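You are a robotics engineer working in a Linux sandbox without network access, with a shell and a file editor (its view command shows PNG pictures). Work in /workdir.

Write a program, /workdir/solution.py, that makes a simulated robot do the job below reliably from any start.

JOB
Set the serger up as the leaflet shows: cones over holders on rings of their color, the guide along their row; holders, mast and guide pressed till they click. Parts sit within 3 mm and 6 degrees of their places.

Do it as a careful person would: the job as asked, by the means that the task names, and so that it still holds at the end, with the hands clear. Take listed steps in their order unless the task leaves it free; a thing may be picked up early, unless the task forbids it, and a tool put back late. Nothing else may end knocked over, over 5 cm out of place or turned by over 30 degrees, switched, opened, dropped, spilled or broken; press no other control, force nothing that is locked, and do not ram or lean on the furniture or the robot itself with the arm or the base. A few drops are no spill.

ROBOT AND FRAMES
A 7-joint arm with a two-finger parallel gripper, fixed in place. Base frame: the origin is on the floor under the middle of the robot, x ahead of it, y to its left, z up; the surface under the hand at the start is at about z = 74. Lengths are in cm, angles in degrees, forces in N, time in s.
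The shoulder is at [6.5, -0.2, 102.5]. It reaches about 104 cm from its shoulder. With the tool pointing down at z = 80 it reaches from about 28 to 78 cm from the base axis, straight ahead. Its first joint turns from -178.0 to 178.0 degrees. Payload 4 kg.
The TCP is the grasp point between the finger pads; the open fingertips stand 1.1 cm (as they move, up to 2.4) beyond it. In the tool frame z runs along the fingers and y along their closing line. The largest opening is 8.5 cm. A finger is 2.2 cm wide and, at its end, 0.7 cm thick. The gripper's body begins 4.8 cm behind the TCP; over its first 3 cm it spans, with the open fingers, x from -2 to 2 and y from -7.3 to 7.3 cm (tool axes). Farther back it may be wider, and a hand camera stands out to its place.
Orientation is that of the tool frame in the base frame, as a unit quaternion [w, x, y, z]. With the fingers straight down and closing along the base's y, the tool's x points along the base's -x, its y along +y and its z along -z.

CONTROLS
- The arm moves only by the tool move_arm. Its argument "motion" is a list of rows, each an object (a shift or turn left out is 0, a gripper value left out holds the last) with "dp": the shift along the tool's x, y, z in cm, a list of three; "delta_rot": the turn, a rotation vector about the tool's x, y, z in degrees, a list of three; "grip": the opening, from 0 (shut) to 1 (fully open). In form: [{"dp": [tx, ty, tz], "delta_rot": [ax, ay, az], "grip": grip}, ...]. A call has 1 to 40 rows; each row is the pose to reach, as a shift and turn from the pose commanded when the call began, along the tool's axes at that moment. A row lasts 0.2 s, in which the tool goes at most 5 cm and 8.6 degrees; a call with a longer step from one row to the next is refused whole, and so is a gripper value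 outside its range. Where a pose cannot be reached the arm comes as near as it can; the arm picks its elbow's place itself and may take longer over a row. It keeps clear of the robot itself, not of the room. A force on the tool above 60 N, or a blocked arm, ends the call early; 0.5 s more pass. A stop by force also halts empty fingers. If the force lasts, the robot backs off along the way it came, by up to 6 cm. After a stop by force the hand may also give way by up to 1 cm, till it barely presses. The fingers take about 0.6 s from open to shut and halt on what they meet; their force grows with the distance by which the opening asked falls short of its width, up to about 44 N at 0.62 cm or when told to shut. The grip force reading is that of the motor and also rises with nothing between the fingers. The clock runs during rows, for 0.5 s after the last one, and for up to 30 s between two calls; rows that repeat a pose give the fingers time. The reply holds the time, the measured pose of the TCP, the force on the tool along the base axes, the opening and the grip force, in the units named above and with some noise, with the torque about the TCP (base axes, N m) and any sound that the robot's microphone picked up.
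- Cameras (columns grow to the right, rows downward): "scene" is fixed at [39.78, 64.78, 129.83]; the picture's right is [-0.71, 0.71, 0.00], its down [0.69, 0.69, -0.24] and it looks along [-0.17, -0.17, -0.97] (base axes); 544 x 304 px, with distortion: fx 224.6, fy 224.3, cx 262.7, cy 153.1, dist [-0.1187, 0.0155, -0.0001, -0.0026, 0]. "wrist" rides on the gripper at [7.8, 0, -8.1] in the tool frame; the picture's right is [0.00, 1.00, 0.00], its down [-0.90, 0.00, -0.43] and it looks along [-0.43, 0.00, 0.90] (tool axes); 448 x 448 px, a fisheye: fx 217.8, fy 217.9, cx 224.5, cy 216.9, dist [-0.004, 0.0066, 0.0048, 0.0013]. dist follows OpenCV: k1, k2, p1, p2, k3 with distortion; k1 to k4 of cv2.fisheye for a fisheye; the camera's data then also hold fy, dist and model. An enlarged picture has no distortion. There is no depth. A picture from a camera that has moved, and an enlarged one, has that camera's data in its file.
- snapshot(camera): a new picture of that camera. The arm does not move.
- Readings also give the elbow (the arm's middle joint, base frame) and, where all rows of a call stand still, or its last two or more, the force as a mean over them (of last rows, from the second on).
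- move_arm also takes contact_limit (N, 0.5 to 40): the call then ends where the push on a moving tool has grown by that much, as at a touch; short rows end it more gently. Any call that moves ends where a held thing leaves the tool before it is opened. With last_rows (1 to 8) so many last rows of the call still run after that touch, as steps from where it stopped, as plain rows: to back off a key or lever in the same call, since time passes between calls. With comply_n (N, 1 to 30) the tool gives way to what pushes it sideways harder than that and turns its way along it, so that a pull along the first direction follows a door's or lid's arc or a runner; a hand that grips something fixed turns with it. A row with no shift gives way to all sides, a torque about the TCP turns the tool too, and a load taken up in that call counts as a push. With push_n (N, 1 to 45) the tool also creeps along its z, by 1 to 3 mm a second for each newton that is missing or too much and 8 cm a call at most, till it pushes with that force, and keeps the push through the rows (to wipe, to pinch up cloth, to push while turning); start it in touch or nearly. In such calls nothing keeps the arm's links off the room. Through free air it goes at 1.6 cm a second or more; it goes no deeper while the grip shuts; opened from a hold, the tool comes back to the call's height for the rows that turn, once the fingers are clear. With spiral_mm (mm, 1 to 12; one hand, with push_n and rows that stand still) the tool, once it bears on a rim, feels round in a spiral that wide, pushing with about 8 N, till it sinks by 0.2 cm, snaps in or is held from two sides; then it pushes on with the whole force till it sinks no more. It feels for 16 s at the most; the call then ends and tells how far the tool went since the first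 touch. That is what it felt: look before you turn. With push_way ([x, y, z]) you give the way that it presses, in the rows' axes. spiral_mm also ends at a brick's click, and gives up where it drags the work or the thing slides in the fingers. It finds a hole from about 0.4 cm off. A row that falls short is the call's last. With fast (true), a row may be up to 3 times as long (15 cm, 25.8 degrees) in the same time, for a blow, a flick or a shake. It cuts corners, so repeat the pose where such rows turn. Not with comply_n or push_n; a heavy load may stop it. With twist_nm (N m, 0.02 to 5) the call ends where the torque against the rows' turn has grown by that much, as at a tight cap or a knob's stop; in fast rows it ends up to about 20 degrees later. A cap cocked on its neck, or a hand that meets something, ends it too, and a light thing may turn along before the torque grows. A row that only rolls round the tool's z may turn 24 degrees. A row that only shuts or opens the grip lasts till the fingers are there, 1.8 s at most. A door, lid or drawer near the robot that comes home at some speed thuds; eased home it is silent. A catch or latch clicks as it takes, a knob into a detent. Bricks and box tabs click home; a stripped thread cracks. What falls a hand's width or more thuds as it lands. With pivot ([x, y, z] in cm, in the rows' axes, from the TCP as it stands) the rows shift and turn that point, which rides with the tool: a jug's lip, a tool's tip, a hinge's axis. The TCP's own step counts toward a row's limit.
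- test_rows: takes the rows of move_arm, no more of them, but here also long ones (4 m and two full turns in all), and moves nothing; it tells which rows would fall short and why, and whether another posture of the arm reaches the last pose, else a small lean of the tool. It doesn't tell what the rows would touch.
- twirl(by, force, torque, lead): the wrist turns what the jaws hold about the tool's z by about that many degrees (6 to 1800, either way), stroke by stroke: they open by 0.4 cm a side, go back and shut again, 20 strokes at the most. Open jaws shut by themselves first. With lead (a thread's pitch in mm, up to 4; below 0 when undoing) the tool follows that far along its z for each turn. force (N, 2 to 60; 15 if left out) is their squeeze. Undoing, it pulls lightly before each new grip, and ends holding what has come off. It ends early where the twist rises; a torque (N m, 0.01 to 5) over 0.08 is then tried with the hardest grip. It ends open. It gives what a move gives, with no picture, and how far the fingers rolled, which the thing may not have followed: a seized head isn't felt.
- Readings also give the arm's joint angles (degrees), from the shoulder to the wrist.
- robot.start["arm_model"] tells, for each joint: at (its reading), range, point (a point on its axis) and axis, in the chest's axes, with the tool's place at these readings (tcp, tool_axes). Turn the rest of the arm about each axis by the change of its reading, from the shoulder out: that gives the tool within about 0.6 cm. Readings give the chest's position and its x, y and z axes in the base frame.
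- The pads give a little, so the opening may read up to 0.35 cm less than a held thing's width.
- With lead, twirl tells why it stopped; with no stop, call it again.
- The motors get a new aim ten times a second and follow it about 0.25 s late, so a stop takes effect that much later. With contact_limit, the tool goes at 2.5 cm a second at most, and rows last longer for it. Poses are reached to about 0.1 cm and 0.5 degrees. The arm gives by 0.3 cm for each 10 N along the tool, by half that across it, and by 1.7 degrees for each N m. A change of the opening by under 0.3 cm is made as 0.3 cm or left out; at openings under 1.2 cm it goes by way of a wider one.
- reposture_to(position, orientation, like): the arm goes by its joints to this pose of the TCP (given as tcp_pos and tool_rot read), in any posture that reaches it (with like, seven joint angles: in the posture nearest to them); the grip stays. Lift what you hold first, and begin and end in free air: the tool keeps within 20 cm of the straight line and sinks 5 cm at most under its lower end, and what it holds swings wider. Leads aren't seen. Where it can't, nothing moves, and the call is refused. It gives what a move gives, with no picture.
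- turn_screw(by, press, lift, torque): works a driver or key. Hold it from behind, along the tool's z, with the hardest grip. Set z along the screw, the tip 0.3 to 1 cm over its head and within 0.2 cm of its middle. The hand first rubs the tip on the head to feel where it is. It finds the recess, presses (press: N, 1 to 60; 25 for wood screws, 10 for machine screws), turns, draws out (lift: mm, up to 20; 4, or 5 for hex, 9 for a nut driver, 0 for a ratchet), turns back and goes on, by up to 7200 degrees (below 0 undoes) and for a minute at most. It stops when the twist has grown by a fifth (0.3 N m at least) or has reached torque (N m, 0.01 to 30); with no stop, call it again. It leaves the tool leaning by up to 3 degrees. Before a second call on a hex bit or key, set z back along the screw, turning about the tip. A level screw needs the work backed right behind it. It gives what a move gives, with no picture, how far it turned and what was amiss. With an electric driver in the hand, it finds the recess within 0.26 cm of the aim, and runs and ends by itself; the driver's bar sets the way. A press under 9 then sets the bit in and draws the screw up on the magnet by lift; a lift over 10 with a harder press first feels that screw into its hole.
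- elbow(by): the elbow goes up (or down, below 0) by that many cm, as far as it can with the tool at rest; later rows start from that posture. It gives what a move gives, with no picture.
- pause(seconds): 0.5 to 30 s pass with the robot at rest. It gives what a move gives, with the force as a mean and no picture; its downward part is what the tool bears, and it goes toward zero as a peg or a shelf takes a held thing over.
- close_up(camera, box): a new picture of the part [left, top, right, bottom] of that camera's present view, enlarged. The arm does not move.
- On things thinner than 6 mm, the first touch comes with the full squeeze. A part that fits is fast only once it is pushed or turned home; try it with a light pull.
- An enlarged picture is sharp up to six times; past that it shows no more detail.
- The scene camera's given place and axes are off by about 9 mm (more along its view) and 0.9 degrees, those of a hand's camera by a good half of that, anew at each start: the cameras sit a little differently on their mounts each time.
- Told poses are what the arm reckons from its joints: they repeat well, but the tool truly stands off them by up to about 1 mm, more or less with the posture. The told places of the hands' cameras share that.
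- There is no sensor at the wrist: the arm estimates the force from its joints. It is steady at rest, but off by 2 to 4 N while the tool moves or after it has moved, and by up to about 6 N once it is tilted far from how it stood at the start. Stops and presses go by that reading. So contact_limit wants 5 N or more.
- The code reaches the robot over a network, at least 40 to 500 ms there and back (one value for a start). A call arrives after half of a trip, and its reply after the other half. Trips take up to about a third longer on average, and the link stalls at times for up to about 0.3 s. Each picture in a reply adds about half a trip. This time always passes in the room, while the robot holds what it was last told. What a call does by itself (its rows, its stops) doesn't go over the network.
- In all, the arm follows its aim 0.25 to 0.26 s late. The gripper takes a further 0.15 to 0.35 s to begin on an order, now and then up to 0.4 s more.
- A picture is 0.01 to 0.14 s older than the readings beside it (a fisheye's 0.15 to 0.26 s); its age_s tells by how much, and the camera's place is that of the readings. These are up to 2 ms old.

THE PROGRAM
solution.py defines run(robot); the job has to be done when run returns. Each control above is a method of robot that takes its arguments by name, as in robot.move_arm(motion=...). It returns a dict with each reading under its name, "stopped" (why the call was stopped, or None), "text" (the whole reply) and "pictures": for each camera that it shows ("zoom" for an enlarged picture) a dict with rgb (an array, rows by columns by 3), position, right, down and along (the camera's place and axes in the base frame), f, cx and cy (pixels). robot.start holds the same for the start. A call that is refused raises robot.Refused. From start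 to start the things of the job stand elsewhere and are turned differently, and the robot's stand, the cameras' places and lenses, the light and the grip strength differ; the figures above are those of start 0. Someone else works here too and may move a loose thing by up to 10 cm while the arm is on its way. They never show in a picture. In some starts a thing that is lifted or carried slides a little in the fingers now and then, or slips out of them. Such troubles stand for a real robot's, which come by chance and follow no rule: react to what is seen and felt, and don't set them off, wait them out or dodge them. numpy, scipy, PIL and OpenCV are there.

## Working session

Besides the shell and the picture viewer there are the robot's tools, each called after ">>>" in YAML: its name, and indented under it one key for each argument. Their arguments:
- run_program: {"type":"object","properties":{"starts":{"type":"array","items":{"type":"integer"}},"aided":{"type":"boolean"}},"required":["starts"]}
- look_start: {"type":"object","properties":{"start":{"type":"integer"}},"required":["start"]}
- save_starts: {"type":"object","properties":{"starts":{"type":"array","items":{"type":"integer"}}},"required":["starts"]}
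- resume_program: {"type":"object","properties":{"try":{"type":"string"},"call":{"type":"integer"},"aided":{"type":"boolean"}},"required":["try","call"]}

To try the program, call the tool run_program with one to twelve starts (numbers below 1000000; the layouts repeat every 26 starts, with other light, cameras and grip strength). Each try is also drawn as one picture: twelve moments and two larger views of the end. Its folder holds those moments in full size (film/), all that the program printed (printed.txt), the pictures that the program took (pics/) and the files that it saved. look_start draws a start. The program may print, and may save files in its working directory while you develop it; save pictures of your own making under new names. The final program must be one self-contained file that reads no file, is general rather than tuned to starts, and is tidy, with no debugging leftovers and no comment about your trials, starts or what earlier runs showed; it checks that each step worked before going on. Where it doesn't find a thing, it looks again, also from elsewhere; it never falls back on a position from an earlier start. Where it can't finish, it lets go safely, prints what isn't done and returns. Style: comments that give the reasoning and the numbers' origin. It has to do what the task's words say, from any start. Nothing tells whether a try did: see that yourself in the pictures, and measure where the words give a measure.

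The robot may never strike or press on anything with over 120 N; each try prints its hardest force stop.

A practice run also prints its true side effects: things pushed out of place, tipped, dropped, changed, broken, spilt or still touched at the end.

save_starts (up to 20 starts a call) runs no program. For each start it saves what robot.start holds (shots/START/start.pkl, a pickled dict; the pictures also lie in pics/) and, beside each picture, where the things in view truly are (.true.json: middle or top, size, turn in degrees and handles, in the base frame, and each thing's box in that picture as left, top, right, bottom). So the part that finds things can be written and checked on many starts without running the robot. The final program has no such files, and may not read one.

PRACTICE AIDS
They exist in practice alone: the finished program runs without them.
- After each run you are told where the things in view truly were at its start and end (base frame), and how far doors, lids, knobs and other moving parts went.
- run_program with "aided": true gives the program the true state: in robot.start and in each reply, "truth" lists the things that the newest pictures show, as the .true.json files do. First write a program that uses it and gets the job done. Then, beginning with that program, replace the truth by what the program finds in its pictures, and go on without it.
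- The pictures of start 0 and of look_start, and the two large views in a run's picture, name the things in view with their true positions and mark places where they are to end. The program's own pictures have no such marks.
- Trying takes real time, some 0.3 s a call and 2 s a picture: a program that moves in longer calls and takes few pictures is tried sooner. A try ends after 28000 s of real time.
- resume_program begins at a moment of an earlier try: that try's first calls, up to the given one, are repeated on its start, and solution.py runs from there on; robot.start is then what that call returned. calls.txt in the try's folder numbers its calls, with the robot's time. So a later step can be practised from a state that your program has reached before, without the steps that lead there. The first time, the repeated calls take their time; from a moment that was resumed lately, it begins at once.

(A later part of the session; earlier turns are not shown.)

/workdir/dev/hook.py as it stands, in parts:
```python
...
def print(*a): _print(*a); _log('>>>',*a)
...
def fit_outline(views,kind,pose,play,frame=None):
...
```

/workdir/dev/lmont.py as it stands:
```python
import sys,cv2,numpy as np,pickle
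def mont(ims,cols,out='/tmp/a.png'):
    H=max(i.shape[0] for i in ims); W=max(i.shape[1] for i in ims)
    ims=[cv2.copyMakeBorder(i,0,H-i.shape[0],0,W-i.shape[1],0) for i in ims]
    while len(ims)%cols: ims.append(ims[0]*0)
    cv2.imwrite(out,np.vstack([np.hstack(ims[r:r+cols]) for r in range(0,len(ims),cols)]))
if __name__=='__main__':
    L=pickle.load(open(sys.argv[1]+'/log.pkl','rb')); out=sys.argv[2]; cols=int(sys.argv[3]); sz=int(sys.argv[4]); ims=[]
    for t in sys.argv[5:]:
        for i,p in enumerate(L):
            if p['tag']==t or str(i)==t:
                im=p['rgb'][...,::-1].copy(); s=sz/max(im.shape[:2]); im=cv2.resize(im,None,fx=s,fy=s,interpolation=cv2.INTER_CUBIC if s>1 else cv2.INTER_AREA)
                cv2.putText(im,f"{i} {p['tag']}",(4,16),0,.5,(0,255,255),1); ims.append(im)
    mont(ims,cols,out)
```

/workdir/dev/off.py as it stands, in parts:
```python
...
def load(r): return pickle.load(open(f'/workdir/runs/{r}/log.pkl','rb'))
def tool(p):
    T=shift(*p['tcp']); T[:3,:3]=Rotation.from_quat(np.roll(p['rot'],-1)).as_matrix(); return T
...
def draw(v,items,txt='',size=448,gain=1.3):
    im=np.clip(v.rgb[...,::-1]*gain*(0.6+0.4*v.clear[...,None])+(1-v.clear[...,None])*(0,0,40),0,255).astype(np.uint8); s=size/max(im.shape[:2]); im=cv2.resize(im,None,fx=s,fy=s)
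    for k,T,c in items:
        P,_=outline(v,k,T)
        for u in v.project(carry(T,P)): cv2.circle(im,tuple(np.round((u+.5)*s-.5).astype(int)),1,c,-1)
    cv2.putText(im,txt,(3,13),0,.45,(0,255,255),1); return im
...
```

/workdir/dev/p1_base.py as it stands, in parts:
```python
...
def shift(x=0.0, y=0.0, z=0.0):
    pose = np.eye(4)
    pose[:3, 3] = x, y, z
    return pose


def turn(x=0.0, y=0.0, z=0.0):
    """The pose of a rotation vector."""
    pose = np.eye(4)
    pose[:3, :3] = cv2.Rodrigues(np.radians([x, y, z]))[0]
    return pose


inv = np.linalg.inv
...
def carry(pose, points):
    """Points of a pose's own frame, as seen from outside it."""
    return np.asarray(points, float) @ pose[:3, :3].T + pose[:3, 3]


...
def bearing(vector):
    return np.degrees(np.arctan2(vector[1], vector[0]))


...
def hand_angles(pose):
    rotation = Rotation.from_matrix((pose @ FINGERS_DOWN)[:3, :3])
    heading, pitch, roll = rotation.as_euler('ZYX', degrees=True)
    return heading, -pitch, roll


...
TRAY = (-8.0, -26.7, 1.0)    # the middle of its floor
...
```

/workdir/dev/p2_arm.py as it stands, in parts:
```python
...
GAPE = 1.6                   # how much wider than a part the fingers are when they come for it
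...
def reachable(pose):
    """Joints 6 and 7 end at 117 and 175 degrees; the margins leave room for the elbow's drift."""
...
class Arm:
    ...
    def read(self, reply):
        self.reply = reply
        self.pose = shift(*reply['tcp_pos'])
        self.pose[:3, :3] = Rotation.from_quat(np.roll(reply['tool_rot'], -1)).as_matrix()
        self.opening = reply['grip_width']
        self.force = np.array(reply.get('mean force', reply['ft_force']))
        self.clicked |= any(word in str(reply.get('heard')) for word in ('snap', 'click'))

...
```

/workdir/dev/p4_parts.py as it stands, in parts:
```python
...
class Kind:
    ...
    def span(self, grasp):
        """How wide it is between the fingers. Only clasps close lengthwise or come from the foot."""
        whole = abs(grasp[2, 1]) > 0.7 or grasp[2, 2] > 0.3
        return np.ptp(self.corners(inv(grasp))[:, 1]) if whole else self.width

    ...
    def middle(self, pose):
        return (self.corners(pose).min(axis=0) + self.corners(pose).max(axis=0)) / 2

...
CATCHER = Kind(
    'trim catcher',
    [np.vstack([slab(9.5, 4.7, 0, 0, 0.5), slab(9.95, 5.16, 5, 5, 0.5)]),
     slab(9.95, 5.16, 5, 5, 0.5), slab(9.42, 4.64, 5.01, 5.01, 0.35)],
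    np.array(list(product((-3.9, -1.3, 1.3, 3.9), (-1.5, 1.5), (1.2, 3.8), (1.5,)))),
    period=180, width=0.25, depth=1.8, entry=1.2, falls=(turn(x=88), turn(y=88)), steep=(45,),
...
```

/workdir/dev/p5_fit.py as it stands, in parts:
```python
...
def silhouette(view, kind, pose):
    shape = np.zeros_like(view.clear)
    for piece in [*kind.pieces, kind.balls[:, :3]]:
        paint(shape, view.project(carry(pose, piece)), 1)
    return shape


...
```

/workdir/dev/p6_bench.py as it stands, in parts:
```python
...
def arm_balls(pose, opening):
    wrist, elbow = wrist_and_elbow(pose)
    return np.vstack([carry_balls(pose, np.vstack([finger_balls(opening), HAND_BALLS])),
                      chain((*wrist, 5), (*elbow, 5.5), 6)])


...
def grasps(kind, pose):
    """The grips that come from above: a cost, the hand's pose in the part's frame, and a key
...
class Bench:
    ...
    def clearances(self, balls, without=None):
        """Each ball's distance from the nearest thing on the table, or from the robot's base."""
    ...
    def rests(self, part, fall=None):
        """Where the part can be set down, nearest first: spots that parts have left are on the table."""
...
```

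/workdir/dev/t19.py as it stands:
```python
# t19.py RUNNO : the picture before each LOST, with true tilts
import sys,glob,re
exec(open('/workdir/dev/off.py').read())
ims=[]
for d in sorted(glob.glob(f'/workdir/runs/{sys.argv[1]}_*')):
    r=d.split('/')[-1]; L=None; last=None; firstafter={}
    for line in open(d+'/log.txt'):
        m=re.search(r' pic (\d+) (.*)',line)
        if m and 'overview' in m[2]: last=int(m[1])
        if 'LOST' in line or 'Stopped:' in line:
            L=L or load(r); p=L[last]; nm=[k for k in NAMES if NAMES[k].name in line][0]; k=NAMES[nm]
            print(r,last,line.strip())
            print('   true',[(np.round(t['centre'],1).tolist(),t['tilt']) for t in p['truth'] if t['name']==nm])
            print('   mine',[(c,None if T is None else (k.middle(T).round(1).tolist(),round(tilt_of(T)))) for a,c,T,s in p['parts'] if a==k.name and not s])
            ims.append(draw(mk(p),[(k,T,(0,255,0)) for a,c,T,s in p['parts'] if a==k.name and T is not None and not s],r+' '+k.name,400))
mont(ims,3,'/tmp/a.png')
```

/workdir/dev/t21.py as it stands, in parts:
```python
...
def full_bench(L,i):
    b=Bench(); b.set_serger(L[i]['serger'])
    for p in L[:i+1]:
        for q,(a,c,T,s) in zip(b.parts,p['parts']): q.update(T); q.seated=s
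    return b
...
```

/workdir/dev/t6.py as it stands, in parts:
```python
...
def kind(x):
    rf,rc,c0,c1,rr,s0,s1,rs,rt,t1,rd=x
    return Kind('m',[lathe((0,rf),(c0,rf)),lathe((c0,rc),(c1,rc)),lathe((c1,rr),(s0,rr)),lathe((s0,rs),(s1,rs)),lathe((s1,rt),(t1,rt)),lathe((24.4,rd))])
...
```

```bash
cd /workdir/dev; cat > t33.py <<'E'
import glob,pickle,os,numpy as np,collections
M=collections.defaultdict(list)
for d in sorted(glob.glob('/workdir/runs/*')):
    f=d+'/log.pkl'
    if not os.path.exists(f): continue
    try: L=pickle.load(open(f,'rb'))
    except Exception as e: continue
    if not isinstance(L,list): continue
    s=int(d.split('start')[-1]); m=None; H=[]
    for p in L:
        if not isinstance(p,dict): continue
        for t in p.get('truth') or []:
            if t['name']=='thread mast' and abs(t['centre'][2]-89.8)<0.11 and t['tilt']<2: m=t['centre'][:2]
        h=[t['centre'][:2] for t in p.get('truth') or [] if t['name']=='cone holder' and abs(t['centre'][2]-79.2)<0.11]
        if len(h)==4: H=np.mean(h,0).round(2).tolist()
    if m or H: M[s%26].append((d.split('/')[-1],m,H))
for k in sorted(M): print(k,M[k][-3:])
pickle.dump(dict(M),open('/workdir/dev/masts.pkl','wb'))
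E
python t33.py
```

```text
0 [('026_start26', [38.9, 40.7], [35.58, 44.05]), ('028_start52', [38.9, 40.7], [35.58, 44.05]), ('031_start78', None, [35.58, 44.05])]
1 [('031_start79', [56.3, -3.7], [56.3, 1.0]), ('036_start1', [56.3, -3.7], []), ('047_start1', [56.3, -3.7], [56.3, 1.0])]
2 [('033_start80', [51.3, -21.2], [54.65, -17.9]), ('036_start2', [51.3, -21.2], [54.65, -17.9]), ('047_start2', [51.3, -21.2], [54.68, -17.9])]
3 [('028_start55', [31.8, 40.7], [28.5, 44.05]), ('033_start81', None, [28.5, 44.05]), ('036_start3', [31.8, 40.7], [])]
4 [('033_start82', None, [51.3, 16.0]), ('036_start4', [51.3, 11.3], []), ('047_start4', [51.3, 11.3], [51.3, 16.0])]
5 [('035_start109', [51.3, 16.3], [51.3, 21.0]), ('036_start5', [51.3, 16.3], [51.3, 21.0]), ('046_start109', None, [51.3, 21.0])]
6 [('028_start58', [51.3, 11.3], [51.3, 16.0]), ('033_start84', [51.3, 11.3], [51.3, 16.0]), ('036_start6', [51.3, 11.3], [51.3, 16.0])]
7 [('028_start59', [51.3, 6.3], [51.3, 11.0]), ('033_start85', [51.3, 6.3], [51.3, 11.0]), ('036_start7', [51.3, 6.3], [51.3, 11.0])]
8 [('031_start60', [51.3, -28.3], [54.65, -24.98]), ('033_start86', [51.3, -28.3], [54.65, -24.98]), ('036_start8', [51.3, -28.3], [54.65, -24.95])]
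9 [('028_start61', [51.3, 11.3], [51.3, 16.0]), ('033_start87', [51.3, 11.3], [51.3, 16.0]), ('036_start9', [51.3, 11.3], [51.3, 16.0])]
10 [('028_start62', [49.5, 37.2], [46.18, 40.53]), ('033_start88', None, [46.18, 40.52]), ('047_start10', [49.5, 37.2], [46.18, 40.53])]
11 [('028_start63', [35.4, 37.2], [32.03, 40.53]), ('033_start89', None, [32.03, 40.53]), ('047_start11', [35.4, 37.2], [32.03, 40.53])]
12 [('031_start64', [56.3, 16.3], [56.3, 21.0]), ('047_start12', [56.3, 16.3], []), ('055_start116', [56.3, 16.3], [56.3, 21.0])]
13 [('027_start39', [51.3, 11.3], [51.3, 16.0]), ('029_start65', [51.3, 11.3], [51.3, 16.0]), ('047_start13', [51.3, 11.3], [51.3, 16.0])]
14 [('021_start14', [51.3, -28.3], [54.65, -24.98]), ('029_start66', [51.3, -28.3], [54.65, -24.98]), ('047_start14', [51.3, -28.3], [54.65, -24.98])]
15 [('022_start15', None, [51.3, 16.0]), ('029_start67', [51.3, 11.3], [51.3, 16.0]), ('055_start119', [51.3, 11.3], [51.3, 16.0])]
16 [('027_start42', [51.3, 1.3], [51.3, 6.0]), ('029_start68', [51.3, 1.3], [51.3, 6.0]), ('047_start16', [51.3, 1.3], [51.3, 6.0])]
17 [('021_start17', [28.3, 44.3], [24.95, 47.6]), ('029_start69', [28.3, 44.3], [24.95, 47.6]), ('031_start69', [28.3, 44.3], [24.95, 47.6])]
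18 [('021_start18', [35.4, 37.2], [32.03, 40.53]), ('029_start70', [35.4, 37.2], [32.02, 40.52])]
19 [('021_start19', [51.3, -21.2], [54.65, -17.9]), ('022_start19', None, [54.65, -17.9]), ('029_start71', [51.3, -21.2], [54.65, -17.9])]
20 [('023_start46', [49.5, 30.1], [46.18, 33.45]), ('029_start72', [49.5, 30.1], [46.18, 33.45])]
21 [('023_start47', [37.2, -35.4], [40.53, -32.05]), ('029_start73', [37.2, -35.4], [40.53, -32.05])]
22 [('022_start22', None, [56.3, 21.0]), ('023_start48', [56.3, 16.3], [56.3, 21.0]), ('029_start74', [56.3, 16.3], [56.3, 21.0])]
23 [('023_start23', [51.3, -8.7], [51.3, -4.0]), ('029_start75', [51.3, -8.7], [51.3, -4.0]), ('055_start127', [51.3, -8.7], [51.3, -4.0])]
24 [('023_start24', [51.3, -21.2], [54.65, -17.9]), ('031_start76', [51.3, -21.2], [54.65, -17.9])]
25 [('023_start25', [51.3, 1.3], [51.3, 6.0]), ('031_start77', [51.3, 1.3], [51.3, 6.0])]
```

```bash
cd /workdir/dev; cat > t34.py <<'E'
import sys,glob,os
exec(open('/workdir/dev/off.py').read())
M=pickle.load(open('/workdir/dev/masts.pkl','rb'))
def true_serger(s):
    r=M[s%26]; H=np.median([h for _,m,h in r if h],0); m=np.median([m for _,m,h in r if m],0)
    yaw=round((bearing(H-m)-90)/45)*45
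    return shift(*H,74)@turn(z=yaw)
if __name__=='__main__':
  rows=[]
  for no in sys.argv[1:]:
    for d in sorted(glob.glob(f'/workdir/runs/{no}_*')):
        r=d.split('/')[-1]
        if not os.path.exists(d+'/log.pkl'): continue
        L=load(r); S=true_serger(int(r.split('start')[1])); T=S@shift(*TRAY)
        for p in L:
            for a in p.get('args',[]):
                if a[0]=='tray':
                    n=(inv(T)@p['serger']@shift(*TRAY))[:2,3]; m=(inv(T)@a[4])[:2,3]
                    e=(inv(T)@tool(p)); 
                    print(r,'origin',(inv(S)@p['serger'])[:2,3],'yaw %.2f'%bearing((inv(S)@p['serger'])[:,0]),'nom',n,'meas',m,'%.2f'%a[5],'hand',np.round(hand_angles(e)))
                    rows.append(np.r_[n,m]); 
  rows=np.array(rows); print(rows.mean(0),rows.std(0))
E
python t34.py 047 053 054 055 056 057 058 062 063
```

```text
047_start1 origin [0.02 0.03] yaw -0.04 nom [0.   0.03] meas [-0.03 -0.04] 0.82 hand [-89. -20.   1.]
047_start10 origin [ 0.01 -0.  ] yaw -0.06 nom [-0.02  0.  ] meas [-0.01 -0.03] 0.77 hand [-88. -20.   1.]
047_start11 origin [ 0.12 -0.09] yaw 0.01 nom [ 0.12 -0.09] meas [-0.05 -0.16] 0.82 hand [-92. -20.  -2.]
047_start12 origin [-0.09 -0.06] yaw -0.36 nom [-0.26 -0.01] meas [0.01 0.1 ] 0.40 hand [90. 30. -1.]
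047_start13 origin [ 0.04 -0.03] yaw -0.12 nom [-0.01 -0.01] meas [ 0.1  -0.03] 0.88 hand [-89. -20.   2.]
047_start14 origin [-0.02  0.06] yaw 0.03 nom [-0.01  0.06] meas [ 0.01 -0.01] 0.89 hand [-88. -20.   1.]
047_start16 origin [0.05 0.02] yaw 0.04 nom [0.07 0.01] meas [-0.08 -0.04] 0.88 hand [-89. -20.   1.]
047_start2 origin [-0.05 -0.07] yaw -0.27 nom [-0.18 -0.03] meas [-0.05 -0.03] 0.87 hand [-89. -20.   2.]
047_start4 origin [-0.   -0.12] yaw -0.07 nom [-0.04 -0.11] meas [-0.11 -0.07] 0.85 hand [-88. -20.   2.]
053_start116 origin [0.1  0.12] yaw 0.22 nom [0.2  0.09] meas [ 0.12 -0.33] 0.68 hand [-91. -20.  -2.]
053_start118 origin [-0.05 -0.03] yaw -0.16 nom [-0.12 -0.01] meas [0.01 0.27] 0.50 hand [91. 30. -2.]
053_start122 origin [-0.01  0.02] yaw 0.01 nom [-0.    0.02] meas [0.08 0.02] 0.89 hand [-89. -20.   2.]
053_start123 origin [-0.08  0.01] yaw -0.23 nom [-0.19  0.04] meas [ 0.   -0.01] 0.85 hand [-88. -20.   1.]
053_start125 origin [-0.01 -0.03] yaw -0.11 nom [-0.06 -0.01] meas [-0.03  0.  ] 0.85 hand [-88. -19.   1.]
053_start127 origin [-0.04 -0.07] yaw -0.18 nom [-0.12 -0.04] meas [-0.01  0.02] 0.89 hand [-88. -20.   1.]
054_start116 origin [0.08 0.11] yaw 0.11 nom [0.13 0.1 ] meas [ 0.03 -0.01] 0.78 hand [-91. -20.  -3.]
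054_start118 origin [-0.1  -0.01] yaw -0.45 nom [-0.31  0.06] meas [-0.01  0.01] 0.77 hand [-0.  0.  2.]
054_start122 origin [-0.02  0.04] yaw -0.05 nom [-0.05  0.04] meas [0.09 0.06] 0.81 hand [-89. -20.   3.]
054_start123 origin [-0.   -0.01] yaw 0.14 nom [ 0.06 -0.02] meas [-0.02  0.03] 0.78 hand [-89. -20.   3.]
054_start125 origin [ 0.01 -0.05] yaw 0.04 nom [ 0.03 -0.06] meas [ 0.14 -0.03] 0.82 hand [-2. 36.  3.]
054_start127 origin [-0.03 -0.06] yaw -0.17 nom [-0.11 -0.03] meas [-0.04  0.04] 0.75 hand [-2. 36.  4.]
055_start116 origin [0.08 0.12] yaw -0.06 nom [0.06 0.13] meas [ 0.09 -0.1 ] 0.79 hand [-91. -19.  -2.]
055_start116 origin [0.08 0.12] yaw -0.06 nom [0.06 0.13] meas [ 0.04 -0.15] 0.78 hand [-89. -20.   3.]
055_start119 origin [0.11 0.12] yaw -0.03 nom [0.1  0.13] meas [ 0.13 -0.03] 0.74 hand [-0. -0.  2.]
055_start119 origin [0.11 0.12] yaw -0.03 nom [0.1  0.13] meas [ 0.03 -0.11] 0.81 hand [-89. -20.   3.]
055_start127 origin [-0.03 -0.07] yaw -0.25 nom [-0.14 -0.03] meas [-0.07  0.  ] 0.76 hand [-2. 36.  3.]
055_start127 origin [-0.03 -0.07] yaw -0.25 nom [-0.14 -0.03] meas [-0.04 -0.05] 0.79 hand [-89. -20.   3.]
056_start1 origin [0.01 0.03] yaw -0.07 nom [-0.02  0.04] meas [-0.02  0.04] 0.00 hand [-2. 36.  3.]
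056_start12 origin [-0.08 -0.06] yaw -0.19 nom [-0.17 -0.03] meas [-0.14 -0.18] 0.75 hand [-88. -45.   4.]
056_start15 origin [-0.09  0.02] yaw 0.19 nom [-0.   -0.01] meas [-0.02  0.13] 0.86 hand [-90. -10.   3.]
056_start4 origin [-0.02 -0.12] yaw -0.23 nom [-0.13 -0.09] meas [-0.08 -0.12] 0.75 hand [-89. -20.   3.]
056_start7 origin [ 0.06 -0.02] yaw 0.21 nom [ 0.15 -0.05] meas [-0.02 -0.06] 0.73 hand [ 0. -0.  3.]
057_start1 origin [0.03 0.04] yaw 0.03 nom [0.04 0.04] meas [-0.01 -0.12] 0.71 hand [-2. 36.  3.]
057_start116 origin [0.14 0.1 ] yaw 0.23 nom [0.24 0.06] meas [ 0.22 -0.11] 0.72 hand [  1. -10.   3.]
057_start122 origin [-0.02  0.03] yaw -0.04 nom [-0.03  0.04] meas [-0.    0.06] 0.70 hand [-1.  0.  2.]
057_start125 origin [-0.04 -0.03] yaw -0.30 nom [-0.18  0.01] meas [0.05 0.11] 0.69 hand [-2. 36.  3.]
062_start131 origin [-0.13  0.07] yaw -0.16 nom [-0.2   0.09] meas [-0.02  0.1 ] 0.74 hand [-2. 36.  3.]
062_start133 origin [0.15 0.04] yaw 0.47 nom [ 0.37 -0.02] meas [-0.09 -0.13] 0.78 hand [-89. -20.   3.]
062_start139 origin [-0.14  0.01] yaw -0.38 nom [-0.32  0.06] meas [0.   0.24] 0.75 hand [-91. -20.  -3.]
063_start122 origin [-0.01  0.03] yaw -0.04 nom [-0.02  0.04] meas [0.05 0.07] 0.78 hand [-89. -20.   2.]
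063_start130 origin [-0.06  0.06] yaw -0.02 nom [-0.07  0.07] meas [-0.02  0.04] 0.74 hand [ 0. -0.  2.]
063_start131 origin [-0.11  0.09] yaw -0.13 nom [-0.17  0.11] meas [0.04 0.05] 0.65 hand [-2. 36.  3.]
063_start131 origin [-0.11  0.09] yaw -0.13 nom [-0.17  0.11] meas [-0.05 -0.02] 0.73 hand [-89. -20.   3.]
063_start133 origin [0.14 0.04] yaw 0.23 nom [0.25 0.  ] meas [-0.07 -0.1 ] 0.77 hand [-89. -20.   3.]
063_start133 origin [0.14 0.04] yaw 0.23 nom [0.25 0.  ] meas [-0.02 -0.09] 0.78 hand [-89. -20.   3.]
063_start133 origin [0.14 0.04] yaw 0.23 nom [0.25 0.  ] meas [-0.03 -0.11] 0.78 hand [-89. -20.   3.]
063_start133 origin [0.14 0.04] yaw 0.23 nom [0.25 0.  ] meas [ 0.18 -0.39] 0.69 hand [88. 36.  3.]
063_start133 origin [0.14 0.04] yaw 0.23 nom [0.25 0.  ] meas [ 0.01 -0.23] 0.75 hand [ 0. -0.  2.]
063_start133 origin [0.14 0.04] yaw 0.23 nom [0.25 0.  ] meas [ 0.02 -0.02] 0.75 hand [-180.  -10.   -2.]
063_start133 origin [0.14 0.04] yaw 0.23 nom [0.25 0.  ] meas [-0.07 -0.14] 0.81 hand [-87. -45.   4.]
063_start133 origin [0.14 0.04] yaw 0.23 nom [0.25 0.  ] meas [ 0.2 -0.4] 0.72 hand [89. 36.  3.]
063_start133 origin [0.14 0.04] yaw 0.23 nom [0.25 0.  ] meas [ 0.03 -0.31] 0.75 hand [0. 0. 3.]
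063_start133 origin [0.14 0.04] yaw 0.23 nom [0.25 0.  ] meas [-0.01 -0.06] 0.75 hand [180. -10.  -3.]
063_start139 origin [-0.17  0.  ] yaw -0.49 nom [-0.39  0.07] meas [0.01 0.21] 0.71 hand [-91. -17.  -3.]
[ 0.01  0.02  0.01 -0.04] [0.18 0.06 0.07 0.13]
```

```bash
cd /workdir/dev; cat > t35.py <<'E'
import sys
exec(open('/workdir/dev/t34.py').read().split("if __name__")[0])
rows=[];ims=[]
for no in sys.argv[1:]:
    for d in sorted(glob.glob(f'/workdir/runs/{no}_*')):
        r=d.split('/')[-1]
        if not os.path.exists(d+'/log.pkl'): continue
        L=load(r); S=true_serger(int(r.split('start')[1])); T=S@shift(*TRAY)
        for p in L:
            if 'check' not in p['tag'] or not p['truth']: continue
            for a in p.get('args',[]):
                if a[0]=='trim catcher':
                    t=[t for t in p['truth'] if t['name']=='trim catcher']
                    if not t: continue
                    true=carry(inv(T),t[0]['centre'])[:2]
                    v=mk(p); F=a[4]; N=p['serger']@shift(*TRAY)
                    v.clear*=1-silhouette(v,CATCHER,F)
                    G,sh=fit_outline([v],CATCHER.landmark,N,(0.5,0.5,0,0,0,0))
                    mid=lambda X: carry(inv(T),CATCHER.middle(X))[:2]
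                    print(r,'true',true,'abs',mid(F)-mid(a[1]),'diff',mid(F)-mid(G),'%.2f'%sh)
                    rows.append(np.r_[mid(F)-mid(a[1])-true,mid(F)-mid(G)-true])
                    ims.append(draw(v,[(CATCHER.landmark,G,(0,255,0))],r,300))
rows=np.array(rows); print(rows.mean(0),rows.std(0),abs(rows).max(0))
mont(ims[::3][:12],4,'/tmp/a.png')
E
python t35.py 053 054 055 056 057 062 063
```

```text
053_start116 true [ 0.2 -0. ] abs [0.1  0.06] diff [ 0.13 -0.02] 0.74
053_start118 true [0.06 0.2 ] abs [ 0.01 -0.13] diff [ 0.05 -0.27] 0.60
053_start122 true [-0.03 -0.1 ] abs [-0.03 -0.11] diff [-0.03 -0.1 ] 0.87
053_start123 true [ 0.12 -0.13] abs [ 0.06 -0.14] diff [ 0.1  -0.17] 0.85
053_start125 true [-0.12  0.13] abs [-0.12  0.12] diff [-0.14  0.13] 0.79
053_start127 true [ 0.3 -0.2] abs [ 0.24 -0.27] diff [ 0.24 -0.25] 0.89
054_start116 true [ 0. -0.] abs [-0.06  0.01] diff [-0.08  0.02] 0.82
054_start118 true [ 0.06 -0.08] abs [ 0.05 -0.05] diff [ 0.04 -0.06] 0.75
054_start122 true [0.19 0.11] abs [0.16 0.07] diff [0.19 0.09] 0.89
054_start123 true [-0.03  0.01] abs [-0.06 -0.04] diff [-0.09 -0.03] 0.86
054_start125 true [-0.05 -0.09] abs [-0.08 -0.05] diff [-0.01 -0.06] 0.75
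054_start127 true [ 0.  -0.1] abs [ 0.03 -0.11] diff [ 0.02 -0.07] 0.45
055_start116 true [0.3 0.2] abs [0.21 0.08] diff [0.18 0.13] 0.76
055_start116 true [ 0. -0.] abs [-0.   -0.02] diff [-0.02 -0.02] 0.85
055_start119 true [-0.2 -0.1] abs [-0.2  -0.12] diff [-0.19 -0.1 ] 0.77
055_start119 true [0.1 0. ] abs [ 0.02 -0.02] diff [ 0.03 -0.02] 0.88
055_start127 true [-0.2 -0.1] abs [-0.24 -0.17] diff [-0.27 -0.1 ] 0.56
055_start127 true [0.1 0. ] abs [0.08 0.  ] diff [ 0.1  -0.03] 0.86
056_start1 true [0.  0.2] abs [0.05 0.08] diff [0.02 0.19] 0.72
056_start12 true [ 0. -0.] abs [0.02 0.04] diff [-0.   -0.02] 0.87
056_start15 true [0.1 0. ] abs [ 0.06 -0.  ] diff [0.08 0.01] 0.82
056_start4 true [0.1 0. ] abs [0.03 0.01] diff [ 0.04 -0.04] 0.88
056_start7 true [0.1 0.1] abs [ 0.08 -0.01] diff [0.08 0.02] 0.80
057_start1 true [0.  0.1] abs [0.03 0.07] diff [-0.03  0.11] 0.82
057_start116 true [-0.1 -0.1] abs [-0.07 -0.01] diff [-0.1  -0.17] 0.60
057_start122 true [ 0.05 -0.17] abs [ 0.05 -0.13] diff [ 0.03 -0.19] 0.75
057_start125 true [-0.05  0.06] abs [-0.01  0.03] diff [0.02 0.11] 0.80
062_start131 true [0.  0.1] abs [-0.04  0.06] diff [0.02 0.11] 0.89
062_start133 true [ 0.19 -0.06] abs [ 0.11 -0.01] diff [ 0.13 -0.02] 0.83
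062_start139 true [-0.2  0.1] abs [-0.08  0.05] diff [-0.13  0.21] 0.69
063_start122 true [-0.03 -0.1 ] abs [-0.06 -0.1 ] diff [-0.04 -0.1 ] 0.82
063_start130 true [ 0.13 -0.01] abs [ 0.09 -0.09] diff [ 0.09 -0.09] 0.73
063_start131 true [-0.1  0. ] abs [-0.11 -0.1 ] diff [-0.07 -0.03] 0.83
063_start133 true [-0.1  -0.21] abs [-0.16 -0.2 ] diff [-0.16 -0.21] 0.79
063_start133 true [-0.1  -0.06] abs [-0.18 -0.09] diff [-0.1  -0.09] 0.89
063_start133 true [-0.17 -0.13] abs [-0.18 -0.09] diff [-0.17 -0.16] 0.78
063_start133 true [ 0.19 -0.21] abs [0.2  0.11] diff [ 0.12 -0.7 ] 0.55
063_start133 true [-0.1  -0.21] abs [ 0.05 -0.15] diff [-0.04 -0.25] 0.79
063_start133 true [ 0.19 -0.06] abs [0.28 0.01] diff [ 0.28 -0.05] 0.83
063_start133 true [-0.1  -0.21] abs [-0.11 -0.17] diff [-0.1  -0.18] 0.87
063_start133 true [ 0.19 -0.21] abs [0.2  0.06] diff [ 0.1  -0.73] 0.55
063_start133 true [ 0.12 -0.28] abs [ 0.14 -0.11] diff [ 0.07 -0.3 ] 0.83
063_start133 true [0.12 0.01] abs [0.19 0.22] diff [0.14 0.08] 0.84
063_start139 true [ 0.1 -0.1] abs [ 0.15 -0.12] diff [ 0.05 -0.19] 0.77
[-0.01  0.   -0.02 -0.04] [0.05 0.1  0.04 0.13] [0.15 0.33 0.12 0.52]
```

```bash
cd /workdir; grep -n ">>>" runs/063_start139/log.txt | head -4; awk '/off the middle/{f=1} f' runs/063_start139/log.txt | cut -c1-230 | head -70
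```

```text
73:>>> trim catcher: it is off the middle of its tray
93:>>> trim catcher: it slipped out of the fingers
164:>>> trim catcher: there is no room for the hand
167:>>> trim catcher: there is no room for the hand
>>> trim catcher: it is off the middle of its tray
  #55 114s _work>install>search>scan>hover p[33.97, -7.75, 110.96] a[-15.9, 15.1, -0.2] F[0.3, 0.8, -0.8] w2.88 f0 j3=29  
  #56 116s _work>install>search>scan>hover p[33.86, -7.91, 111.05] a[-15.9, 15.1, -0.2] F[0.5, 1.2, -1.3] w2.88 f0 j3=29  
  #57 118s _work>install>search>scan>hover>grip p[33.86, -7.89, 111.03] a[-16.0, 14.9, 0.2] F[-0.6, 1.1, -1.1] w8.52 f0 j3=30  
  #58 pic 18 _work>install>search>scan>overview>look
  #59 122s _work>install>pick>grip p[33.86, -7.89, 111.03] a[-16.0, 15.0, 0.4] F[-0.7, 1.0, -1.1] w1.84 f0 j3=30  
  #60 127s _work>install>pick p[38.49, -10.93, 89.15] a[-90.2, -19.1, 2.0] F[0.0, 1.1, -0.4] w1.84 f0 j3=45  
  #61 pic 19 _work>install>pick>overview>look
  #62 pic 20 _work>install>pick>inspect_loose>inspect>look
     fit trim catcher 0.84 at [ -7.48 -26.83   1.14] tilt 0.6 moved [-0.01 -0.11  0.  ] [-0.   0.   0.1] truth off [0.03 0.06 0.15] tilt 0
  #63 131s _work>install>pick>feel p[38.61, -10.87, 84.21] a[-89.7, -19.4, 2.5] F[-0.6, 0.2, 0.8] w1.84 f0 j3=41 {'contact_limit': 7.0} 
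  #64 pic 21 _work>install>pick>overview>look
  #65 pic 22 _work>install>pick>inspect_loose>inspect>look
     fit trim catcher 0.75 at [ -7.47 -26.84   1.14] tilt 0.6 moved [ 0.01 -0.01  0.  ] [ 0.  -0.   0.1] truth off [0.04 0.05 0.15] tilt 0
  #66 134s _work>install>pick>feel p[38.59, -10.86, 80.34] a[-89.7, -19.4, 2.5] F[-0.5, 0.6, 0.5] w1.84 f0 j3=38 {'contact_limit': 7.0} 
  #67 136s _work>install>pick>settle p[38.6, -10.87, 80.38] a[-89.7, -19.5, 2.6] F[-0.6, 0.7, 0.3] w1.84 f0 j3=38  
  #68 137s _work>install>pick>grip p[38.6, -10.87, 80.38] a[-89.7, -19.4, 2.5] F[-0.4, 0.9, 0.5] w0.28 f43 j3=38  
  #69 139s _work>install>pick>go p[38.64, -10.94, 86.32] a[-89.6, -19.3, 2.6] F[0.1, 1.3, -2.1] w0.0 f40 j3=43  {'stopped': 'stopped in row 5: the held thing left the tool'}
  #70 141s _work>install>free_the_hand>let_go>grip p[38.65, -10.94, 86.34] a[-89.6, -19.4, 2.5] F[0.1, 1.0, -1.9] w1.28 f0 j3=43  
  #71 143s _work>install>free_the_hand>let_go>go p[38.65, -10.99, 95.3] a[-89.6, -19.4, 2.5] F[0.1, 0.7, -0.6] w1.28 f0 j3=47  
>>> trim catcher: it slipped out of the fingers
  #72 148s _work>install>search>scan>hover p[33.94, -7.95, 111.02] a[-16.3, 15.0, 0.0] F[0.4, 1.2, -0.8] w1.28 f0 j3=29  
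  #73 150s _work>install>search>scan>hover>grip p[33.94, -7.95, 111.02] a[-16.3, 15.0, 0.0] F[0.6, 1.4, -0.7] w8.52 f0 j3=29  
  #74 pic 23 _work>install>search>scan>overview>look
  #75 155s _work>install>search>scan>hover p[33.96, -8.05, 110.99] a[-15.8, 15.0, 0.1] F[0.4, 2.4, -0.6] w8.52 f0 j3=29  
  #76 pic 24 _work>install>search>scan>overview>look
  #77 pic 25 _work>install>search>scan>find_fallen>look
  #78 172s _work>install>search>scan>find_fallen>survey>hover p[45.59, -8.49, 111.04] a[-12.1, 14.9, -0.1] F[-0.1, 0.4, 0.5] w8.52 f0 j3=41  
  #79 pic 26 _work>install>search>scan>find_fallen>survey>look
  #80 200s _work>install>search>scan>find_fallen>survey>hover p[34.05, -0.19, 110.93] a[-0.3, 5.4, 0.0] F[1.3, 1.6, 1.4] w8.52 f0 j3=30  
  #81 pic 27 _work>install>search>scan>find_fallen>survey>look
  #82 223s _work>install>search>scan>find_fallen>survey>hover p[34.54, -19.06, 111.06] a[-33.9, 4.9, -0.2] F[-0.4, 0.5, 0.3] w8.52 f0 j3=52  
  #83 227s _work>install>search>scan>find_fallen>survey>hover>unwind p[34.54, -19.13, 110.98] a[-33.9, 4.9, -0.2] F[0.3, 1.4, 0.1] w8.52 f0 j3=52  
  #84 pic 28 _work>install>search>scan>find_fallen>survey>look
     fit trim catcher 0.67 at [ -7.5  -26.37   1.22] tilt 2.6 moved [0.14 0.24 1.22] [ 2.3  1.3 -0.7] truth off [-0.03  0.2   0.22] tilt 0
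     fit trim catcher 0.67 at [ -7.5  -26.37   1.22] tilt 2.6 moved [0.03 0.21 1.22] [ 2.2  1.3 -0.7] truth off [-0.03  0.2   0.23] tilt 0
     fit trim catcher 0.65 at [ -7.48 -28.98   3.68] tilt 84.4 moved [0.18 0.13 1.28] [ 3.6 -0.1 -0.7] truth off [-0.07  0.18  0.43] tilt 0
     fit trim catcher 0.56 at [ -7.86 -26.64   1.83] tilt 90.9 moved [-0.   -0.22 -2.96] [1.3 3.  0.9] truth off [ 2.05  0.07 -1.71] tilt 0
     fit trim catcher 0.67 at [ -7.44 -26.37   1.28] tilt 2.3 moved [-0.47  0.1  -1.92] [ 2.2  0.5 -0.6] truth off [-0.01  0.2   0.29] tilt 0
     fit trim catcher 0.69 at [ -7.48 -23.94   4.05] tilt 94.6 moved [-0.29  0.03 -1.55] [ 6.6 -0.3 -0.7] truth off [-0.08  0.23  0.35] tilt 0
     fit trim catcher 0.40 at [ -7.44 -26.57   8.53] tilt 91.5 moved [ 0.31 -0.14  0.54] [-4.9  3.4  1.9] truth off [2.46 0.19 4.97] tilt 0
     fit trim catcher 0.67 at [ -7.45 -26.36   1.23] tilt 2.5 moved [-1.21  0.18 -4.47] [ 2.4  0.7 -0.7] truth off [-0.01  0.2   0.24] tilt 0
     fit trim catcher 0.65 at [ -7.48 -28.98   3.7 ] tilt 84.1 moved [-0.97 -0.08 -4.41] [ 3.9 -0.1 -0.8] truth off [-0.06  0.19  0.46] tilt 0
     fit trim catcher 0.44 at [ -7.4  -26.54   9.04] tilt 91.5 moved [ 0.21 -0.04 -1.46] [-8.3  3.6 -1.8] truth off [2.51 0.05 5.47] tilt 0
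     fit trim catcher 0.68 at [ -7.5  -26.37   1.23] tilt 2.7 moved [0.03 0.77 1.23] [ 2.3  1.4 -0.7] truth off [-0.03  0.2   0.23] tilt 0
     fit trim catcher 0.67 at [ -7.58 -24.17   3.56] tilt 89.1 moved [-0.08  0.46  1.15] [ 1.1 -0.1 -0.3] truth off [-0.17 -0.01  0.1 ] tilt 0
     fit trim catcher 0.47 at [ -7.8  -26.45   3.23] tilt 85.7 moved [-0.17 -0.36 -1.56] [ -7.    1.1 -18.8] truth off [-2.89  0.18 -0.08] tilt 0
     fit trim catcher 0.67 at [ -7.46 -26.36   1.25] tilt 2.5 moved [ 0.48  0.18 -1.95] [ 2.4  0.8 -0.7] truth off [-0.01  0.21  0.25] tilt 0
     fit trim catcher 0.66 at [ -7.58 -24.17   3.58] tilt 89.1 moved [ 0.23 -0.1  -2.02] [ 1.1 -0.2 -0.4] truth off [-0.17 -0.01  0.12] tilt 0
     fit trim catcher 0.31 at [ -8.82 -24.34   6.97] tilt 88.8 moved [-0.53  0.61 -1.03] [-0.8  1.4  0.1] truth off [0.78 1.1  3.52] tilt 0
     fit trim catcher 0.67 at [ -7.48 -26.34   1.27] tilt 2.8 moved [ 0.85 -0.28 -4.43] [ 2.6  1.  -0.5] truth off [-0.03  0.22  0.27] tilt 0
     fit trim catcher 0.69 at [ -7.49 -23.95   4.07] tilt 94.6 moved [ 0.63 -0.21 -4.04] [ 6.6  0.  -0.6] truth off [-0.09  0.23  0.37] tilt 0
     fit trim catcher 0.33 at [ -6.97 -26.44  11.21] tilt 91.6 moved [-0.45  0.37  0.71] [-5.9  0.1  3.3] truth off [-1.57  1.72  7.64] tilt 0
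     fit trim catcher 0.66 at [ -7.47 -26.37   1.23] tilt 2.5 moved [-0.25 -0.06  1.23] [ 2.3  0.9 -0.6] truth off [-0.02  0.2   0.23] tilt 0
     fit trim catcher 0.66 at [ -7.58 -24.17   3.55] tilt 89.1 moved [ 0.01 -0.6   1.14] [ 1.1 -0.1 -0.2] truth off [-0.17 -0.    0.09] tilt 0
     fit trim catcher 0.49 at [ -3.28 -26.67   3.23] tilt 90.7 moved [-0.04  0.82 -1.56] [-4.6 -2.5 -3.7] truth off [ 1.63  0.13 -0.3 ] tilt 0
     fit trim catcher 0.68 at [ -7.48 -26.38   1.25] tilt 2.5 moved [ 0.31  0.93 -1.95] [ 2.2  1.1 -0.6] truth off [-0.03  0.2   0.26] tilt 0
     fit trim catcher 0.66 at [ -7.58 -24.18   3.57] tilt 89.0 moved [ 0.02  0.51 -2.03] [ 1.  -0.4 -0.4] truth off [-0.17 -0.01  0.12] tilt 0
     fit trim catcher 0.42 at [ -3.88 -27.04   8.7 ] tilt 106.6 moved [0.   1.62 0.7 ] [ -4.1 -18.7   1. ] truth off [ 1.12 -0.47  4.48] tilt 0
     fit trim catcher 0.66 at [ -7.43 -26.79   1.15] tilt 2.7 moved [ 0.81  1.43 -4.55] [-2.7  0.6 -0.6] truth off [-0.   -0.    0.15] tilt 0
     fit trim catcher 0.66 at [ -7.46 -29.26   4.08] tilt 92.4 moved [ 0.51  1.35 -4.03] [-4.4  0.2 -0.2] truth off [-0.07 -0.09  0.47] tilt 0
     fit trim catcher 0.37 at [ -4.59 -28.03  10.12] tilt 87.4 moved [-0.22  1.59 -0.38] [20.5  1.1  2.2] truth off [ 0.31 -1.52  6.73] tilt 0
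     fit trim catcher 0.67 at [ -7.5  -26.37   1.22] tilt 2.6 moved [0.14 0.24 1.22] [ 2.3  1.3 -0.7] truth off [-0.03  0.2   0.22] tilt 0
     fit trim catcher 0.67 at [ -7.5  -26.37   1.22] tilt 2.6 moved [0.03 0.21 1.22] [ 2.2  1.3 -0.7] truth off [-0.03  0.2   0.23] tilt 0
     fit trim catcher 0.67 at [ -7.57 -24.17   3.53] tilt 89.3 moved [ 0.13 -0.07  1.13] [ 1.3 -0.3 -0.2] truth off [-0.16 -0.    0.07] tilt 0
     fit trim catcher 0.48 at [ -3.06 -26.35   2.88] tilt 87.7 moved [-0.21  0.03 -1.91] [ 0.1  0.3 -3.4] truth off [ 1.85  0.43 -0.51] tilt 0
     fit trim catcher 0.67 at [ -7.44 -26.37   1.28] tilt 2.3 moved [-0.47  0.1  -1.92] [ 2.2  0.5 -0.6] truth off [-0.01  0.2   0.29] tilt 0
     fit trim catcher 0.65 at [ -7.48 -28.98   3.69] tilt 84.4 moved [-0.33 -0.   -1.91] [ 3.6 -0.  -0.7] truth off [-0.06  0.18  0.44] tilt 0
     fit trim catcher 0.43 at [ -3.3  -27.02   7.57] tilt 95.2 moved [-0.55 -0.62 -0.43] [-5.7 -7.3  2.8] truth off [ 1.62 -0.51  3.85] tilt 0
     fit trim catcher 0.67 at [ -7.45 -26.36   1.23] tilt 2.5 moved [-1.21  0.18 -4.47] [ 2.4  0.7 -0.7] truth off [-0.01  0.2   0.24] tilt 0
```

```bash
cd /workdir/dev; python t19.py 063; python t21.py 063; awk '/fit tray 0.73/{f=1} f' ../runs/063_start131/log.txt | grep -v "^     fit trim catcher 0.[2-5]" | cut -c1-230 | head -60
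```

```text
063_start131 57 >>> Stopped: the trim catcher could not be seated.
   true [([48.2, -25.8, 78.1], 87)]
   mine [('teal', ([48.2, -25.8, 78.2], 88))]
063_start133 113 >>> Stopped: the trim catcher could not be seated.
   true [([42.0, 19.4, 77.5], 0)]
   mine [('teal', ([41.9, 19.5, 77.4], 0))]
063_start139 36 >>> Stopped: the trim catcher could not be seated.
   true [([43.5, -10.6, 77.5], 0)]
   mine [('teal', ([43.4, -10.4, 77.7], 95))]
     fit tray 0.73 at [ -7.88 -26.83   1.  ] tilt 0.0 moved [ 0.12 -0.13  0.  ] [ 0.  0. -0.] 
SEAT [ -7.88 -26.83   1.  ] serger [56.19  1.09 74.  ] -0.13425467776739186
  #127 369s _work>install>seat>enter>line_up>go p[43.16, -27.14, 87.1] a[-89.1, -19.9, 2.5] F[-2.5, -1.2, 2.9] w0.0 f30 j3=23  {'stopped': 'stopped in row 5: the held thing left the tool', 'heard': 'thud'}
  #128 370s _work>install>free_the_hand>let_go>grip p[43.18, -27.16, 87.12] a[-89.1, -19.8, 2.7] F[-1.1, -1.6, 0.4] w1.27 f0 j3=23  
  #129 372s _work>install>free_the_hand>let_go>go p[43.16, -27.16, 96.1] a[-89.1, -19.8, 2.7] F[-0.6, -0.9, -0.2] w1.27 f0 j3=24  
>>> trim catcher: it slipped out of the fingers
  #130 376s _work>install>search>scan>hover p[39.73, -21.58, 111.07] a[-32.5, 14.9, -0.1] F[-0.9, 1.1, -0.9] w1.27 f0 j3=16  
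  #131 378s _work>install>search>scan>hover>grip p[39.73, -21.58, 111.06] a[-32.5, 14.9, -0.1] F[-1.1, 1.0, -0.7] w8.52 f0 j3=16  
  #132 pic 46 _work>install>search>scan>overview>look
  #133 381s _work>install>search>scan>hover p[39.66, -21.65, 110.96] a[-32.5, 14.9, -0.1] F[-0.7, 0.2, 0.3] w8.52 f0 j3=16  
  #134 pic 47 _work>install>search>scan>overview>look
  #135 pic 48 _work>install>search>scan>find_fallen>look
  #136 393s _work>install>search>scan>find_fallen>survey>hover p[51.32, -21.42, 110.98] a[-25.7, 15.2, 0.0] F[-1.0, -0.1, -0.5] w8.52 f0 j3=14  
  #137 pic 49 _work>install>search>scan>find_fallen>survey>look
  #138 415s _work>install>search>scan>find_fallen>survey>hover p[33.12, -11.54, 111.1] a[-22.9, 14.8, -0.1] F[0.9, -1.8, 0.6] w8.52 f0 j3=9  
  #139 pic 50 _work>install>search>scan>find_fallen>survey>look
  #140 433s _work>install>search>scan>find_fallen>survey>hover p[35.38, -29.13, 110.96] a[-44.4, 15.1, 0.3] F[0.6, 1.6, 0.9] w8.52 f0 j3=24  
  #141 pic 51 _work>install>search>scan>find_fallen>survey>look
     fit trim catcher 0.69 at [ -7.84 -29.38   3.99] tilt 87.9 moved [0.06 0.02 1.59] [-0.   8.   1.6] truth off [ 0.02  0.04 -0.02] tilt 87
     fit trim catcher 0.69 at [ -7.85 -29.38   4.02] tilt 87.9 moved [-0.48 -0.16 -1.58] [-0.   8.1  1.5] truth off [0.02 0.03 0.01] tilt 87
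     fit trim catcher 0.69 at [ -7.84 -29.38   3.99] tilt 88.0 moved [0.21 0.6  1.58] [-0.1  7.9  1.6] truth off [ 0.02  0.03 -0.02] tilt 87
     fit trim catcher 0.63 at [ -8.02 -24.4    3.71] tilt 90.0 moved [ 0.76 -0.46 -1.89] [2.  8.4 0.9] truth off [-0.04  0.01 -0.39] tilt 87
     fit trim catcher 0.63 at [ -7.95 -24.31   3.87] tilt 92.0 moved [ 1.15 -0.76 -4.24] [ 4.9 10.  10.5] truth off [ 0.    0.1  -0.32] tilt 87
     fit trim catcher 0.63 at [ -8.   -24.4    3.67] tilt 90.1 moved [-0.34 -0.35  1.26] [2.  8.9 0.9] truth off [-0.03  0.01 -0.44] tilt 87
     fit trim catcher 0.68 at [ -7.85 -29.38   4.01] tilt 88.0 moved [ 0.46  0.3  -1.59] [-0.1  8.2  1.6] truth off [ 0.01  0.03 -0.  ] tilt 87
     fit trim catcher 0.63 at [ -8.01 -24.4    3.7 ] tilt 90.1 moved [-0.1 -0.   1.3] [2.  8.3 0.8] truth off [-0.03  0.01 -0.4 ] tilt 87
     fit trim catcher 0.63 at [ -8.  -24.4   3.7] tilt 90.0 moved [-0.62 -0.19 -1.91] [2.  8.7 0.9] truth off [-0.02  0.01 -0.4 ] tilt 87
     fit trim catcher 0.63 at [ -8.01 -24.4    3.69] tilt 90.1 moved [0.06 0.58 1.28] [2.  8.9 0.9] truth off [-0.03  0.01 -0.41] tilt 87
     fit trim catcher 0.68 at [ -7.85 -29.38   4.02] tilt 88.0 moved [ 0.92 -0.44 -1.59] [-0.1  8.1  1.6] truth off [0.02 0.03 0.  ] tilt 87
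     fit trim catcher 0.69 at [ -7.84 -29.38   3.98] tilt 87.9 moved [-0.19 -0.32  1.58] [0.  7.9 1.6] truth off [ 0.02  0.04 -0.03] tilt 87
     fit trim catcher 0.63 at [ -8.02 -24.4    3.71] tilt 90.1 moved [ 0.3   0.28 -1.9 ] [2.  8.5 0.8] truth off [-0.04  0.01 -0.4 ] tilt 87
     fit trim catcher 0.69 at [ -7.84 -29.38   4.  ] tilt 87.9 moved [-0.   -0.    0.01] [ 0.   0.1 -0. ] truth off [ 0.02  0.04 -0.01] tilt 87
>>> trim catcher: there is no room for the hand
  #142 465s _work>install>search>scan>hover p[39.7, -20.61, 110.99] a[-31.6, 14.7, -0.1] F[-1.9, -1.3, -0.5] w8.52 f0 j3=17  
  #143 pic 52 _work>install>search>scan>overview>look
>>> trim catcher: there is no room for the hand
  #144 468s _work>install>search>scan>hover p[39.7, -20.6, 111.0] a[-31.6, 15.2, -0.2] F[-0.5, 0.3, -1.4] w8.52 f0 j3=17  
  #145 pic 53 _work>install>search>scan>overview>look
>>> trim catcher: there is no room for the hand
  #146 470s _work>install>search>scan>hover p[39.77, -20.55, 111.01] a[-31.3, 14.9, 0.4] F[-2.0, 0.6, 0.3] w8.52 f0 j3=17  
  #147 pic 54 _work>install>search>scan>overview>look
>>> trim catcher: there is no room for the hand
  #148 473s _work>install>search>scan>hover p[39.72, -20.61, 111.0] a[-31.6, 14.8, -0.1] F[-0.1, 0.3, -0.2] w8.52 f0 j3=17  
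  #149 pic 55 _work>install>search>scan>overview>look
>>> trim catcher: there is no room for the hand
  #150 476s _work>install>search>scan>hover p[39.71, -20.6, 111.0] a[-31.6, 15.2, -0.2] F[-0.1, 0.5, 1.6] w8.52 f0 j3=17  
  #151 pic 56 _work>install>search>scan>overview>look
>>> trim catcher: there is no room for the hand
  #152 479s _work>install>search>scan>hover p[39.69, -20.64, 110.99] a[-31.3, 14.8, 0.3] F[1.4, 1.4, 2.7] w8.52 f0 j3=17  
  #153 pic 57 _work>install>search>scan>overview>look
>>> trim catcher: there is no room for the hand
>>> Stopped: the trim catcher could not be seated.
>>> Not in place: trim catcher, guide
cpu 289
```

View /tmp/a.png

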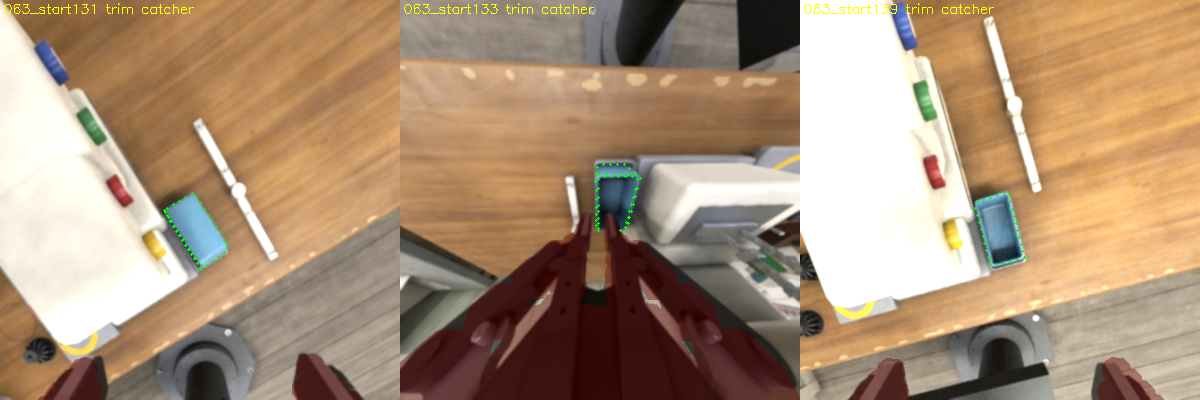

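```bash
cd /workdir/dev; cat > t36.py <<'E'
import sys
sys.argv=['x','049']
src=open('t21.py').read().split("if __name__")[0]
exec(src)
L=load('063_start131'); b=full_bench(L,57); q=b.catcher
print(np.round(inv(b.serger)@q.pose,2))
b.guide.pose=None
for cost,g,like in grasps(q.kind,q.pose):
    c=b.cost(q,q.pose,g,slack=0.3,slanted=True)
    pose=q.pose@g
    r=reachable(pose)
    room=None
    balls=arm_balls(pose,q.kind.span(g)+GAPE)
    room=[float(round(b.clearances(balls+(0,0,z,0),q).min(),1)) for z in range(0,27,3)]
    room2=[float(round(b.clearances(balls+(*(z*pose[:3,2]/pose[2,2]),0),q).min(),1)) for z in range(0,12,3)]
    print(round(cost),'%.1f'%q.kind.span(g),np.round(g[:3,3],1),np.round(hand_angles(pose)),r,c,room,room2)
print(len(b.rests(q)),len(b.rests(q,q.kind.falls[0])))
E
python t36.py
```

```text
Traceback (most recent call last):
  File "/workdir/dev/t36.py", line 6, in <module>
    print(np.round(inv(b.serger)@q.pose,2))
                   ~~~~~~~~~~~~~^~~~~~~
ValueError: matmul: Input operand 1 does not have enough dimensions (has 0, gufunc core with signature (n?,k),(k,m?)->(n?,m?) requires 1)
```

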